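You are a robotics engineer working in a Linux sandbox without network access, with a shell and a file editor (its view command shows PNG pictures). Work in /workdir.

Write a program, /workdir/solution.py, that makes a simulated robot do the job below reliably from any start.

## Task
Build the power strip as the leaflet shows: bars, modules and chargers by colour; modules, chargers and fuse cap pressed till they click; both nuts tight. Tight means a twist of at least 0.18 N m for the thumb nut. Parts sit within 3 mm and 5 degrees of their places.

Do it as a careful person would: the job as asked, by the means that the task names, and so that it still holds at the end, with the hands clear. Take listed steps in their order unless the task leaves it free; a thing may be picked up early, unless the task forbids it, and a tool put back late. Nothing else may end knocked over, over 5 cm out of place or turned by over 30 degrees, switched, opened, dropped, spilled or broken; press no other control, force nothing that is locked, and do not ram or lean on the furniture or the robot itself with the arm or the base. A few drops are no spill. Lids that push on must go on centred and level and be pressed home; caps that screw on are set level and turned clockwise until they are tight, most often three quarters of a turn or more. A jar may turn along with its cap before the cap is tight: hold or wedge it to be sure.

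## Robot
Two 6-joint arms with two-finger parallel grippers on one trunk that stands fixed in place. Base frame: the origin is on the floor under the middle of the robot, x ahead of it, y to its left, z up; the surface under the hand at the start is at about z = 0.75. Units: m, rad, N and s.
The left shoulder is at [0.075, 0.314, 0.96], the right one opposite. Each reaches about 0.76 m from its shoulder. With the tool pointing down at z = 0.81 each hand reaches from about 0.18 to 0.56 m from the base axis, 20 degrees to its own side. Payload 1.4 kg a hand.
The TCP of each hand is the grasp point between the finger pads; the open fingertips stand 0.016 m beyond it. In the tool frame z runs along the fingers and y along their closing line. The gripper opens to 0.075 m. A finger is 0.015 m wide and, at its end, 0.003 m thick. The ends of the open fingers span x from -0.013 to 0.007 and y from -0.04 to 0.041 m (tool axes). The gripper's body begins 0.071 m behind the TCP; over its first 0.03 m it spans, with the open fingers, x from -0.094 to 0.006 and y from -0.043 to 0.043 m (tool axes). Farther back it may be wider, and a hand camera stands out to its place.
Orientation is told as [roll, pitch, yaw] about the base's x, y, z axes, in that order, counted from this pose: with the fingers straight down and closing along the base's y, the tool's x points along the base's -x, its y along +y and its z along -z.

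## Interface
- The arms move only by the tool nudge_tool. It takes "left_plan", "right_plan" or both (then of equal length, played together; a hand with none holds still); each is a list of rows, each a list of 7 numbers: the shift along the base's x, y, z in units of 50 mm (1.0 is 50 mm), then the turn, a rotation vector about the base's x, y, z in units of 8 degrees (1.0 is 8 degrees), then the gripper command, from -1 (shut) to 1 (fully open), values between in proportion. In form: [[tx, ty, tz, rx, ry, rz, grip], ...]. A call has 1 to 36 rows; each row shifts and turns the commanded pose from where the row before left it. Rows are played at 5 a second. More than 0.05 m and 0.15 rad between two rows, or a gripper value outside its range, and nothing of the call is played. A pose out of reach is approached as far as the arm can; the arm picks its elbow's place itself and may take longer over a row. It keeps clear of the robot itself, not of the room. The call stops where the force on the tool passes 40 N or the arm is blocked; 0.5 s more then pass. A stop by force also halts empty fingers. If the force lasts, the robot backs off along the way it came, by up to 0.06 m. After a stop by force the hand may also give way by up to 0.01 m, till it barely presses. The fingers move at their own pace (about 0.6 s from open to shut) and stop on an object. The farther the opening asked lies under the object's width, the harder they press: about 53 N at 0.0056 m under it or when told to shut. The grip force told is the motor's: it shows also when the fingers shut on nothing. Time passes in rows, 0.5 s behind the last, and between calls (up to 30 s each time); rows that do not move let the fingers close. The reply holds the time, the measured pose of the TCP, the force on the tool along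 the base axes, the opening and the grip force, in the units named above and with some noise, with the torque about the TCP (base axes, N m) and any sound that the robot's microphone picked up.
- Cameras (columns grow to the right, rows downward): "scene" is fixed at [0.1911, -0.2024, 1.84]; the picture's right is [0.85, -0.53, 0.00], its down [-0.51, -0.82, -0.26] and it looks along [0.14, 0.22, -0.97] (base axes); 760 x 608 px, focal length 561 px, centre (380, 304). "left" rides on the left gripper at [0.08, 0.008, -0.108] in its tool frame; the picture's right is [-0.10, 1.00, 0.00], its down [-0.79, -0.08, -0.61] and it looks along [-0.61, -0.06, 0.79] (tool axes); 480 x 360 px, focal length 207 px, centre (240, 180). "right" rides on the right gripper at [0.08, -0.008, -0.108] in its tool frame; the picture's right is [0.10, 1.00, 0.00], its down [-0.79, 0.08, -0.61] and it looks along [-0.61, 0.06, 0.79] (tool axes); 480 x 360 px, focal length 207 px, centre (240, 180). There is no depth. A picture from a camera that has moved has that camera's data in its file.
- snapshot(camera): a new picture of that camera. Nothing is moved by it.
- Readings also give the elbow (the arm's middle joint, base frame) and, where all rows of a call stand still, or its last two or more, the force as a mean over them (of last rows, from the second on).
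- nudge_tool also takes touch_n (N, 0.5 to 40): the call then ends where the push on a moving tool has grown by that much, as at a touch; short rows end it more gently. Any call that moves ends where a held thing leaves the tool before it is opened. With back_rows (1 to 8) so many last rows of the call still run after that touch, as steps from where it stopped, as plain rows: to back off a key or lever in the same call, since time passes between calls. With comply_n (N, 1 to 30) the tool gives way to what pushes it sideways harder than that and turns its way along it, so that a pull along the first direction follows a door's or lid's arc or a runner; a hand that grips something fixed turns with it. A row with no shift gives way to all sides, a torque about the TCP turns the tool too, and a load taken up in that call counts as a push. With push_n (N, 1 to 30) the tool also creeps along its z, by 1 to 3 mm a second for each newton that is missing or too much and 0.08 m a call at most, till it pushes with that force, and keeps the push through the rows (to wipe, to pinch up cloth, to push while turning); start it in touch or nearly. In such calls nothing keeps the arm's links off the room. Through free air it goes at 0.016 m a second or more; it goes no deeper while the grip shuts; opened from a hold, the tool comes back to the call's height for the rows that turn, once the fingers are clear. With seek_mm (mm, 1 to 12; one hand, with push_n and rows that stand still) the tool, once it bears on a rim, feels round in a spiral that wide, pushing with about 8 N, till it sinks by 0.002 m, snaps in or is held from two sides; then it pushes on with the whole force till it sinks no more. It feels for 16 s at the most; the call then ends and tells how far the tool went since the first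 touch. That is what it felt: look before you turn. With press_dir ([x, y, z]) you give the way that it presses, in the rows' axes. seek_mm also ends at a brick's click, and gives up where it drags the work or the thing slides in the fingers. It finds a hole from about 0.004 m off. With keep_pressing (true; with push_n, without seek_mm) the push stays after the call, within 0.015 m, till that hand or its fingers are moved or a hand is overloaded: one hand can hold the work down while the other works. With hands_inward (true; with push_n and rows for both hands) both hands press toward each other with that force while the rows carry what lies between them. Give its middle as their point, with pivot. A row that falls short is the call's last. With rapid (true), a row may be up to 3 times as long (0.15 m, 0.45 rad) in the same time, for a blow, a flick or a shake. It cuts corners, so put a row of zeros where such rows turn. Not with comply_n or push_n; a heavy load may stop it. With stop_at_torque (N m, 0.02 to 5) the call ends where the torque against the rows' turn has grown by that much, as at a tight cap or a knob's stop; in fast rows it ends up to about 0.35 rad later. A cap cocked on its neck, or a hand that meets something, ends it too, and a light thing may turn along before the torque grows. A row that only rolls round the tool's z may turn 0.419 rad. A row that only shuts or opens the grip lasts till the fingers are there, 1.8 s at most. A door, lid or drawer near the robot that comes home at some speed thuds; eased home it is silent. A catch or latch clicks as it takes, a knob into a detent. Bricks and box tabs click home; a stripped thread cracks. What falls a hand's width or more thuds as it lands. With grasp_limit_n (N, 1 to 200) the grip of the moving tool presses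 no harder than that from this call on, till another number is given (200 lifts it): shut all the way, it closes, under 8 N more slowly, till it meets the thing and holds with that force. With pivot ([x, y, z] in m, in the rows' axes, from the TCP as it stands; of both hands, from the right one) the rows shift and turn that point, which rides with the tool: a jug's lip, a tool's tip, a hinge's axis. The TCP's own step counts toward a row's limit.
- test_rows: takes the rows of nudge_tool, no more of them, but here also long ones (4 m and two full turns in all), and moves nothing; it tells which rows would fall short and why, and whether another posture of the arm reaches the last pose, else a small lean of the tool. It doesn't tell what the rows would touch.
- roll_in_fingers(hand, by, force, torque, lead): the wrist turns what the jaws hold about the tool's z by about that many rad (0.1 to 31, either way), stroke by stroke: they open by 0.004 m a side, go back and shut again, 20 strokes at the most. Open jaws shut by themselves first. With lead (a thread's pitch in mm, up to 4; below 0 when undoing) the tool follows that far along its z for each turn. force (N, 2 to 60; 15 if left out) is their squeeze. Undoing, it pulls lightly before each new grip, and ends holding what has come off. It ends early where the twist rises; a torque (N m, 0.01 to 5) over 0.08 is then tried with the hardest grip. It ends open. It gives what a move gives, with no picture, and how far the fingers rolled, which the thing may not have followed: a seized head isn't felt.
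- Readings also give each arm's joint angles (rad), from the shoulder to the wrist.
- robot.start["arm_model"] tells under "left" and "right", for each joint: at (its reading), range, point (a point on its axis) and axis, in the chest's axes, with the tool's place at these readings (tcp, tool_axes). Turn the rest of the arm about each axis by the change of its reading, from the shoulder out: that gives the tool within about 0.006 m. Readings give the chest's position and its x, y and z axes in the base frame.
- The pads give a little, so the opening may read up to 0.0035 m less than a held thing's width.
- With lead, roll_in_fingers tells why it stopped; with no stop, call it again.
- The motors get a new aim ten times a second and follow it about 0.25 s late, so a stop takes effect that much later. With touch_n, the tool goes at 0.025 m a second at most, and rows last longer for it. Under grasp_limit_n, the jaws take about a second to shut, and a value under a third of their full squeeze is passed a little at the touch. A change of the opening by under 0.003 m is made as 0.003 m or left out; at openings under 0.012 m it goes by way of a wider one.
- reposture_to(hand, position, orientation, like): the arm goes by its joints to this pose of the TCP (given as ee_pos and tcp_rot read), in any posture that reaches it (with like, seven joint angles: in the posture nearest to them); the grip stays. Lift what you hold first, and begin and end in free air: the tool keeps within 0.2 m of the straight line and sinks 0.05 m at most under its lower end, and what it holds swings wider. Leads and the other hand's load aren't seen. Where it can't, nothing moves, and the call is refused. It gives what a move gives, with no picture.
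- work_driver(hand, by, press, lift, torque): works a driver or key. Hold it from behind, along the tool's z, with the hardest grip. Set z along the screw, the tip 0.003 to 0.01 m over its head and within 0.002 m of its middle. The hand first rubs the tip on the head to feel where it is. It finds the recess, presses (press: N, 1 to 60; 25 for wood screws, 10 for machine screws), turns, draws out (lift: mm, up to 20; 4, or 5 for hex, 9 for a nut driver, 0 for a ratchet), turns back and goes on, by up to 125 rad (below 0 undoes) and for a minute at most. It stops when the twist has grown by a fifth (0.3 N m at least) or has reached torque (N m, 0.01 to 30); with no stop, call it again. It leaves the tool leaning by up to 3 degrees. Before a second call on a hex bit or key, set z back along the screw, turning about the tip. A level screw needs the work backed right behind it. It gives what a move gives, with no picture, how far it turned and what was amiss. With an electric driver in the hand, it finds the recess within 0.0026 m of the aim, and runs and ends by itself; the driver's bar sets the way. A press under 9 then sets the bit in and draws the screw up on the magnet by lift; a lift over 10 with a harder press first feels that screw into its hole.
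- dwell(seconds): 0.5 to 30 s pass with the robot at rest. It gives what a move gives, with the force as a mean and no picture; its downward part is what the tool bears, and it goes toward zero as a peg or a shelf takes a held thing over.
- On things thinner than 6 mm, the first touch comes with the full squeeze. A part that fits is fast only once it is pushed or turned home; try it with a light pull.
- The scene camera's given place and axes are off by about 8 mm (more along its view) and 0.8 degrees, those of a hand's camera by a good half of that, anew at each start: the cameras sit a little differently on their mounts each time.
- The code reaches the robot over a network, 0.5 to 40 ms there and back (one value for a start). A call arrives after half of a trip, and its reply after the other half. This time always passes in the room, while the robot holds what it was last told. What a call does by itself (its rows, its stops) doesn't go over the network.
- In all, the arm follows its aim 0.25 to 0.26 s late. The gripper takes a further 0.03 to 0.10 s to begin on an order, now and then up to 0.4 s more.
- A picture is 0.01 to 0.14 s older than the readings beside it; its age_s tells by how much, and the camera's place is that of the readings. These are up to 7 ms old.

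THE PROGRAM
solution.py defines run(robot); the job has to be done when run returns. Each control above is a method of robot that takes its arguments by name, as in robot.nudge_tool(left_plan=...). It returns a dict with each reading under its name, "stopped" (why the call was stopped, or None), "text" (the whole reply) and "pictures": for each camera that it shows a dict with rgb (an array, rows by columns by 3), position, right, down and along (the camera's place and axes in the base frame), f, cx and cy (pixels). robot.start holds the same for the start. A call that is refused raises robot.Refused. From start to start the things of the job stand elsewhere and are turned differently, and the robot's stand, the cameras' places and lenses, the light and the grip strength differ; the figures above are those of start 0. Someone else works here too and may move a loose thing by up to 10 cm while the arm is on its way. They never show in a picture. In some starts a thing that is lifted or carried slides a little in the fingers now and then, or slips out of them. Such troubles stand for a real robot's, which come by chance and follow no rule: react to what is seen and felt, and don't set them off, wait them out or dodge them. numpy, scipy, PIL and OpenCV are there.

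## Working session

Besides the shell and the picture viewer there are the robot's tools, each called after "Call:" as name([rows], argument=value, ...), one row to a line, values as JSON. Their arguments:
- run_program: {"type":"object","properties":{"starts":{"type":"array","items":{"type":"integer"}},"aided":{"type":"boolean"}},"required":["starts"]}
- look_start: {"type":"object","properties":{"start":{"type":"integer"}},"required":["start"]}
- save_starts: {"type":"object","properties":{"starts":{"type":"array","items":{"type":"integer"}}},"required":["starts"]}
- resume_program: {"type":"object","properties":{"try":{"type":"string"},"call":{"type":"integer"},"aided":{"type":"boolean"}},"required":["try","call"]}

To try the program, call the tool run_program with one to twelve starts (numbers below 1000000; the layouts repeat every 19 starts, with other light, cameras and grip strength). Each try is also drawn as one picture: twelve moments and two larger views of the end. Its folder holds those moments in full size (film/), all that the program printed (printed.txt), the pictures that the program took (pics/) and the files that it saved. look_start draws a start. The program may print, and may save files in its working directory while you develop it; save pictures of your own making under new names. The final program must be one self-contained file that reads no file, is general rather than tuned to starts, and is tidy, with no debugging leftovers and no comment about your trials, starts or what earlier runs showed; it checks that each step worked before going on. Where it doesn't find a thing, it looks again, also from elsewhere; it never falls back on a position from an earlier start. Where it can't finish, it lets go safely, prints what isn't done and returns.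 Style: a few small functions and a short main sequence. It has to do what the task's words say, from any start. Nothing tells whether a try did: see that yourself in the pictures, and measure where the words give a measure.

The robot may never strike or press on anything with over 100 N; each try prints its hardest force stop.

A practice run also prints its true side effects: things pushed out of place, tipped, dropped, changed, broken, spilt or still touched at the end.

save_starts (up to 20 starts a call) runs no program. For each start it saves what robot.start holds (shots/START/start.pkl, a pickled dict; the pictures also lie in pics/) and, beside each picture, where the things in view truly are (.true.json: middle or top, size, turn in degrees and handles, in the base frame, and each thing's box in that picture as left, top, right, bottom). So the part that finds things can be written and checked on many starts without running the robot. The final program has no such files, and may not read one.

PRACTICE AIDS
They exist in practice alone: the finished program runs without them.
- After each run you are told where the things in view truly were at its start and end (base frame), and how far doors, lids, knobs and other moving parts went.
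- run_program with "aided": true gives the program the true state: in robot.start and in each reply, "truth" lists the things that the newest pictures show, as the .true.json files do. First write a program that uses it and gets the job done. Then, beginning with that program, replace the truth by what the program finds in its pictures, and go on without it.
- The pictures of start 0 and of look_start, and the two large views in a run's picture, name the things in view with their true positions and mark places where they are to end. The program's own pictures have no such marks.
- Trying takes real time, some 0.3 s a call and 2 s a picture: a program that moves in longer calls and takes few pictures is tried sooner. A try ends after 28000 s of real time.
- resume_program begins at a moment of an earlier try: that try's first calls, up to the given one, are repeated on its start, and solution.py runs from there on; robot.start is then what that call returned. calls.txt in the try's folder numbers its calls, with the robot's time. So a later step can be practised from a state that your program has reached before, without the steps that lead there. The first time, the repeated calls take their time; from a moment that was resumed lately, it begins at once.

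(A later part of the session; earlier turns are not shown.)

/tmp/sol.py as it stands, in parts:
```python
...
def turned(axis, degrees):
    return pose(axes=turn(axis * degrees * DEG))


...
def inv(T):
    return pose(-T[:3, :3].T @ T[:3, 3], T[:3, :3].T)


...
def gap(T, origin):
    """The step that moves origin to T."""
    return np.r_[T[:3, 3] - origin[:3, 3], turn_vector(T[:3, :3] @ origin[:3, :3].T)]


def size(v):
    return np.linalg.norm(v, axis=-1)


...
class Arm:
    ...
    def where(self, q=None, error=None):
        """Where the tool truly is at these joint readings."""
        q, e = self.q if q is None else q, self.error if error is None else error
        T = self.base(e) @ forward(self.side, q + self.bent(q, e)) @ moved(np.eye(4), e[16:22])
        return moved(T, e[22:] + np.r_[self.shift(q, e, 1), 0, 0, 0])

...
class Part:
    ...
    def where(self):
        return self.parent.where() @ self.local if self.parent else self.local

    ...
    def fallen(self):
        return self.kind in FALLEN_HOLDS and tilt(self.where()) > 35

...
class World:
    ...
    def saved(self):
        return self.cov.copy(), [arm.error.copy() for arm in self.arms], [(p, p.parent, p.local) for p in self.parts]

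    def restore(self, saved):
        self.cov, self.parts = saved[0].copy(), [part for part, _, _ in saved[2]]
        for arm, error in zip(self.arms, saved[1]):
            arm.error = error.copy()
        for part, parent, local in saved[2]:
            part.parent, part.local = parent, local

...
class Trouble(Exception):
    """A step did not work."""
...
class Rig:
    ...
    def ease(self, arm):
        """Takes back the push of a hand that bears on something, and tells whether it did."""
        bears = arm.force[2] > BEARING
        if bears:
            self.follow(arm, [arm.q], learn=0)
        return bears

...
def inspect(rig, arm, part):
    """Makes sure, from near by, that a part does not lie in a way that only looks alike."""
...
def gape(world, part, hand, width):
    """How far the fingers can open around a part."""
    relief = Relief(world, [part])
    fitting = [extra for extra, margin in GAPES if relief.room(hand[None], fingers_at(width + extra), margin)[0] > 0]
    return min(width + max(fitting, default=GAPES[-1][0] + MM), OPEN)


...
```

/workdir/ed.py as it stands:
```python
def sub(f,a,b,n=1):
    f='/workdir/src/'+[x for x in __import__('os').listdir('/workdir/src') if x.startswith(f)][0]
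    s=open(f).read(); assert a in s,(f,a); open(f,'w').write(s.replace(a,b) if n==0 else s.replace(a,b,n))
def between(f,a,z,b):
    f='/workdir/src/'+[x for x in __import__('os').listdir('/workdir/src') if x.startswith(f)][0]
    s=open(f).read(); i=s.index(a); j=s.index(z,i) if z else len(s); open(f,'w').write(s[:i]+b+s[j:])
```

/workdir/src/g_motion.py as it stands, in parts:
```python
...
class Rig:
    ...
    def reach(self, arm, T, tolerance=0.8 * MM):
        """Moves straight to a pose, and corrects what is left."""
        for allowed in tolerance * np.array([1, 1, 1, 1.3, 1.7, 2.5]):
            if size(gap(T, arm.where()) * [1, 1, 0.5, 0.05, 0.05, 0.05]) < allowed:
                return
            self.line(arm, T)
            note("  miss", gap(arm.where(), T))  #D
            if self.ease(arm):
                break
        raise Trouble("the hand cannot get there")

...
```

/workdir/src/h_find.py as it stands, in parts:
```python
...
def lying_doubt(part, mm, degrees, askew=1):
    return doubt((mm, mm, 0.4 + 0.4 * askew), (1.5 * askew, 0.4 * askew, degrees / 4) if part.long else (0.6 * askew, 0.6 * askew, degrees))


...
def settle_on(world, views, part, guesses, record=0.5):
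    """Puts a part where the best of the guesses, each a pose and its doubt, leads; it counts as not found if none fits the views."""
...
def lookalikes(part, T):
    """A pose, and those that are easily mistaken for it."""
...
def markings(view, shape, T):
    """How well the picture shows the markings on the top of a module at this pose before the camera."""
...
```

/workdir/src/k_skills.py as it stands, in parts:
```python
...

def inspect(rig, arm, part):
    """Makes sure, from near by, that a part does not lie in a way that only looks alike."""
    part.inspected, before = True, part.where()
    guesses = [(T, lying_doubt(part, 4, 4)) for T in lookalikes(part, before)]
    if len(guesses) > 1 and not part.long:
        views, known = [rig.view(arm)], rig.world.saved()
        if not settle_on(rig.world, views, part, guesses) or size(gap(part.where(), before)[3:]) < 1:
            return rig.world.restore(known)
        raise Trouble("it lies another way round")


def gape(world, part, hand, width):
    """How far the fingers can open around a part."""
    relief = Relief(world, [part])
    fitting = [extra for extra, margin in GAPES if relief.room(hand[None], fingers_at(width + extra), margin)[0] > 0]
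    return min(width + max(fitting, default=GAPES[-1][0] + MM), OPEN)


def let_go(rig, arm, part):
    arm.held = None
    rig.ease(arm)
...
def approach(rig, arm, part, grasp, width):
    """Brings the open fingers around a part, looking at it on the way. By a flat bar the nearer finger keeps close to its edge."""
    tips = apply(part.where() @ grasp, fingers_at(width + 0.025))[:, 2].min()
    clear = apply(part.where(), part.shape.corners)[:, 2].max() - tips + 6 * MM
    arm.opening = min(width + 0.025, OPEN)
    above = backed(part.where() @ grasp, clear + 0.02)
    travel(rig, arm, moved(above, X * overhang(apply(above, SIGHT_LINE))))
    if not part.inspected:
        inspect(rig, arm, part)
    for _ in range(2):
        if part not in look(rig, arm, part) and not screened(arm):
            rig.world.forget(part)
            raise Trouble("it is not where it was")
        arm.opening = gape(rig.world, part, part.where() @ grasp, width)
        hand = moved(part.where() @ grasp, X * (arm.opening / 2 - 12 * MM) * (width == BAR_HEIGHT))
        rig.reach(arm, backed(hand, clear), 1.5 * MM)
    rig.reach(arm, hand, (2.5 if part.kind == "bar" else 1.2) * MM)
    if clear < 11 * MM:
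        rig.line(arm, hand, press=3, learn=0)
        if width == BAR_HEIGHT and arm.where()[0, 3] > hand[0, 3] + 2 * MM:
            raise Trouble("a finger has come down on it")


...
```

```bash
cd /workdir && export OMP_NUM_THREADS=1 && python3 - <<'EOF'
from ed import *
between('k', 'def inspect(', 'def gape(', '''def inspect(rig, arm, part):
    """Makes sure, from near by, that a part on its side does not lie the other way round."""
    part.inspected, before = True, part.where()
    if before[2, 2] < 0.5 and not part.long:
        guesses = [(T, lying_doubt(part, 4, 4)) for T in lookalikes(part, before)]
        views, known = [rig.view(arm)], rig.world.saved()
        if settle_on(rig.world, views, part, guesses) and size(gap(part.where(), before)[3:]) > 1:
            raise Trouble("it lies another way round")
        rig.world.restore(known)


def check_markings(rig, arm, module):
    """Makes sure that a module does not stand a quarter turn from how it was thought to."""
    view, T = rig.view(arm), inv(arm.where() @ arm.mount) @ module.where()
    if markings(view, module.shape, T @ turned(Z, 90)) > markings(view, module.shape, T) + 0.1:
        module.local = module.local @ turned(Z, 90)
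        raise Trouble("it stands another way round")


''')
sub('k', '''            raise Trouble("it is not where it was")
        arm.opening''', '''            raise Trouble("it is not where it was")
        if part.kind == "module" and not part.fallen():
            check_markings(rig, arm, part)
        arm.opening''')
EOF
grep -c "another way" runs/04[257]_start*/printed.txt | grep -v ":0"; ./st 047_start213 'install deck' 60 'route|KEEP|guess|discover' 140 | grep -v "see.*\(bar\|module\|chassis\|block\|nut\)" | head -36
```

```text
runs/042_start197/printed.txt:1
runs/047_start214/printed.txt:1
===== install deck
way deck 7.4378 [(1, 146, 1)] 1 2
#213 277.2 l 21 at [259.3 480.5 951.1] lag [-0.9 -1.5 0.6] F [1.1 1.1 -0.4] w 12.8
#214 280.8 r 15 at [556.3 -53.5 814.4] lag [-0.2 -1.1 -1. ] F [-3.5 -1. -0.5] w 75.1
#215 shot 112 right
see right deck 500 0.79 False [-1.4 1.3 -0.8 0.3 0.1 -0.4]
#216 282.1 r 3 at [558.9 -56.7 797.4] lag [0.2 -1.3 -5.6] F [-0.4 -0.2 -0.8] w 70.0 felt [1.9 2.6 9.7 0.9 -0.5 0.2]
 miss [-0.4 -1. 0.4 0.1 0.3 0.1]
#217 shot 113 right
see right deck 500 0.79 False [0.5 -0.5 -0.4 0.1 -0. -0. ]
#218 283.6 r 4 at [560.4 -56.9 772.4] lag [-1.3 0.8 -6. ] F [-0.2 -0.2 0.5] w 70.0
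 miss [-0.1 -1.2 0.6 -0.1 0.1 -0.1]
#219 284.6 r 2 at [561.2 -56.4 772.1] lag [-0.2 3. -2.6] F [0.5 -0.4 2. ] w 70.0 felt [-5.6 -7.2 -7.6 -1.3 1.7 -0.8]
 miss [0.7 -0.7 0.3 0. -0.2 -0.1]
#220 shot 114 right
see right deck 500 0.76 False [1.2 0.2 0.1 -0.1 -0.1 -0. ]
 TRUE deck est [560.6 -52.4 767. ] -87.0 true None
#221 286.9 r 2 {G: 15} at [563.9 -55.2 772.1] lag [-1.7 1.5 -2.7] F [-0.7 -0.5 0.3] w 50.9
#222 288.4 r 2 {G: 200} at [563.8 -54.9 772.1] lag [-1.5 1. -2.8] F [0.9 0.2 1.4] w 50.4
TROUBLE deck: the fingers did not close on it
#223 289.3 r 2 {G: 200} at [564.7 -54.3 772.5] lag [-2.4 0.4 -3.2] F [-0. -0.2 0.6] w 57.4
#224 290.8 r 5 at [561.6 -55.2 816.6] lag [0.4 2.5 4.4] F [2.7 0.8 -0.2] w 57.4
way deck 13.7903 [(1, 475, 1)] 1 2
#225 294.7 r 16 at [547.2 -53.6 813.5] lag [0.9 2.4 2.9] F [0.9 0.8 0. ] w 30.4
#226 shot 115 right
see right deck 500 0.3 False [0. 0. 0. 0. 0. 0.]
TROUBLE deck: it is not where it was
#227 297.4 r 9 at [456.4 -88.6 950.7] lag [-1.7 3.4 0.5] F [1.2 0.9 0.5] w 74.9
#228 shot 116 right
#229 299.6 r 8 at [517.2 -213.7 931.1] lag [-0.8 -1.1 1.8] F [2.6 0.8 0.8] w 74.9
#230 shot 117 right
#231 302.6 r 12 at [324. -106.4 929.5] lag [-1. 1. -0.8] F [0.6 0. 0.7] w 74.9
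#232 shot 118 right
#233 307.5 r 21 at [261.7 -478.3 951.4] lag [-1.5 -1. -2.2] F [0. 0.7 0.7] w 74.9
#234 312.3 l 21 at [453.1 79.8 947.8] lag [1.1 -0.2 -2.9] F [-2.9 1.6 -1.3] w 75.1
#235 shot 119 left
```

```bash
cd /workdir && export OMP_NUM_THREADS=1 && grep -n -B22 "TROUBLE white charger: the hand" runs/047_start217/log.txt | grep -v "route\|shot\|see " | cut -c1-150 | tail -18
```

```text
3252-#1050 1529.0 r 22  at [ 350.1 -550.4  813.1] lag [-2.4  1.  -2.9] F [ 0.6 -0.4 -0.5] w 58.1
3255-guess white charger [ 382.7 -561.7  761.6] [-1. -0. -0.] 0.6443
3257-guess white charger [ 340.6 -548.8  761.6] [-1. -0. -0.] 0.5033
3261-#1053 1530.4 r 3  at [ 349.7 -551.3  793.7] lag [-3.4  1.8 -7.7] F [-0.1 -0.1  0.9] w 47.1
3262-  miss [-0.7  1.   0.5 -0.3  0.3 -0.2]
3266-#1055 1531.8 r 4  at [ 349.8 -550.2  766.1] lag [-2.5 -0.5 -6.6] F [-0.5  0.5  0.2] w 47.1
3267-  miss [-0.6  2.1 -0.1 -0.3  0.   0.1]
3268-#1056 1532.8 r 2  at [ 349.3 -551.6  766.1] lag [-0.5 -1.  -6. ] F [-1.9  2.7  3.1] w 47.1 felt [-10.1  11.3  -7.8   1.6   2.5  -0.3]
3269-  miss [-1.1  0.7 -0.1  0.3 -0.2 -0.1]
3270-#1057 1533.7 r 2  at [ 349.6 -551.9  765.9] lag [-0.4 -2.8 -4.7] F [-4.8  4.   5.7] w 46.9 felt [-18.5  23.3 -19.7   4.6   4.7   0.1]
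3271-  miss [-0.9  0.5 -0.2  0.3 -0.  -0.1]
3272-#1058 1534.6 r 2  at [ 349.5 -551.8  766.1] lag [-1.2 -0.7 -4.8] F [-3.8  2.9  3.9] w 46.9 felt [-11.5  14.6 -12.2   2.6   3.3  -0. ]
3273:TROUBLE white charger: the hand cannot get there
```

```bash
cd /workdir && export OMP_NUM_THREADS=1 && python3 - <<'EOF'
from ed import *
sub('g', '''            if self.ease(arm):
                break
''', '''            if self.ease(arm) and size(gap(T, arm.where())[:3]) > tolerance:
                break
''')
EOF
python3 sh.py 047_start213 114 115 -s 2
```

```text
(no output)
```

View /workdir/v/a.png

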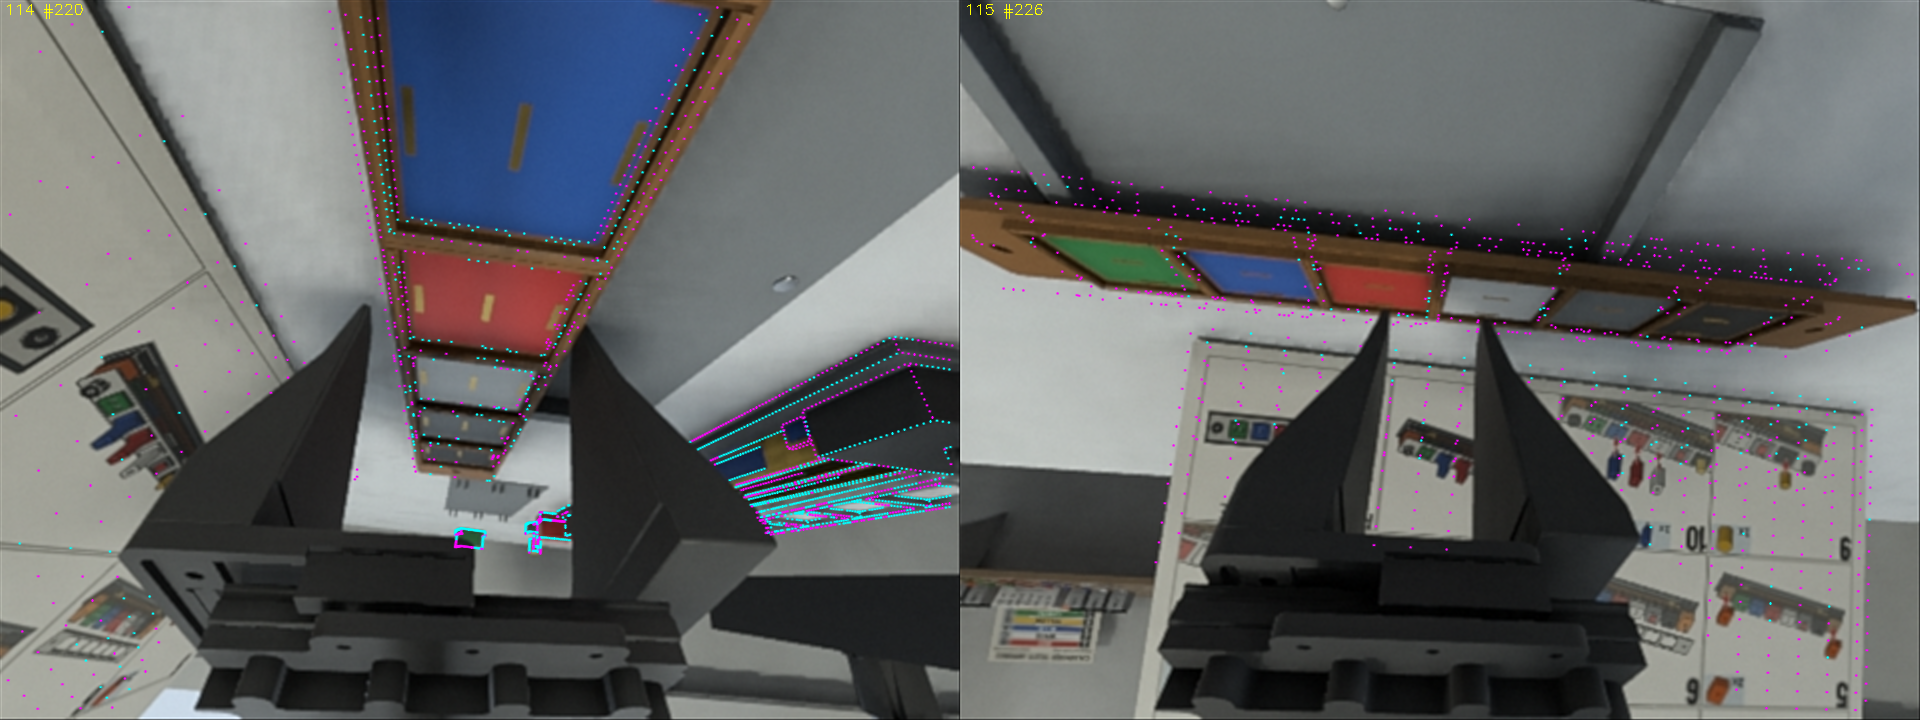

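```bash
cd /workdir && ls src exp && wc -l src/*.py
```

```text
exp:
base.py
e1.py
e10.py
e11.py
e12.py
e13.py
e14.py
e15.py
e16.py
e17.py
e2.py
e20.py
e21.py
e3.py
e4.py
e5.py
e6.py
e7.py
e8.py
e9.py
m_chest.py
m_drop.py
m_drop2.py
m_flat.py
m_flat2.py
m_green.py
m_one.py

src:
a_geo.py
b_shape.py
c_parts.py
d_view.py
dbg.py
e_arm.py
f_world.py
g_motion.py
h_find.py
i_plan.py
j_survey.py
k_skills.py
y_job.py
z_final.py
z_main.py
   106 src/a_geo.py
    71 src/b_shape.py
   106 src/c_parts.py
   185 src/d_view.py
    72 src/dbg.py
   147 src/e_arm.py
   164 src/f_world.py
   108 src/g_motion.py
   245 src/h_find.py
   200 src/i_plan.py
   110 src/j_survey.py
   549 src/k_skills.py
    63 src/y_job.py
     9 src/z_final.py
    11 src/z_main.py
  2146 total
```

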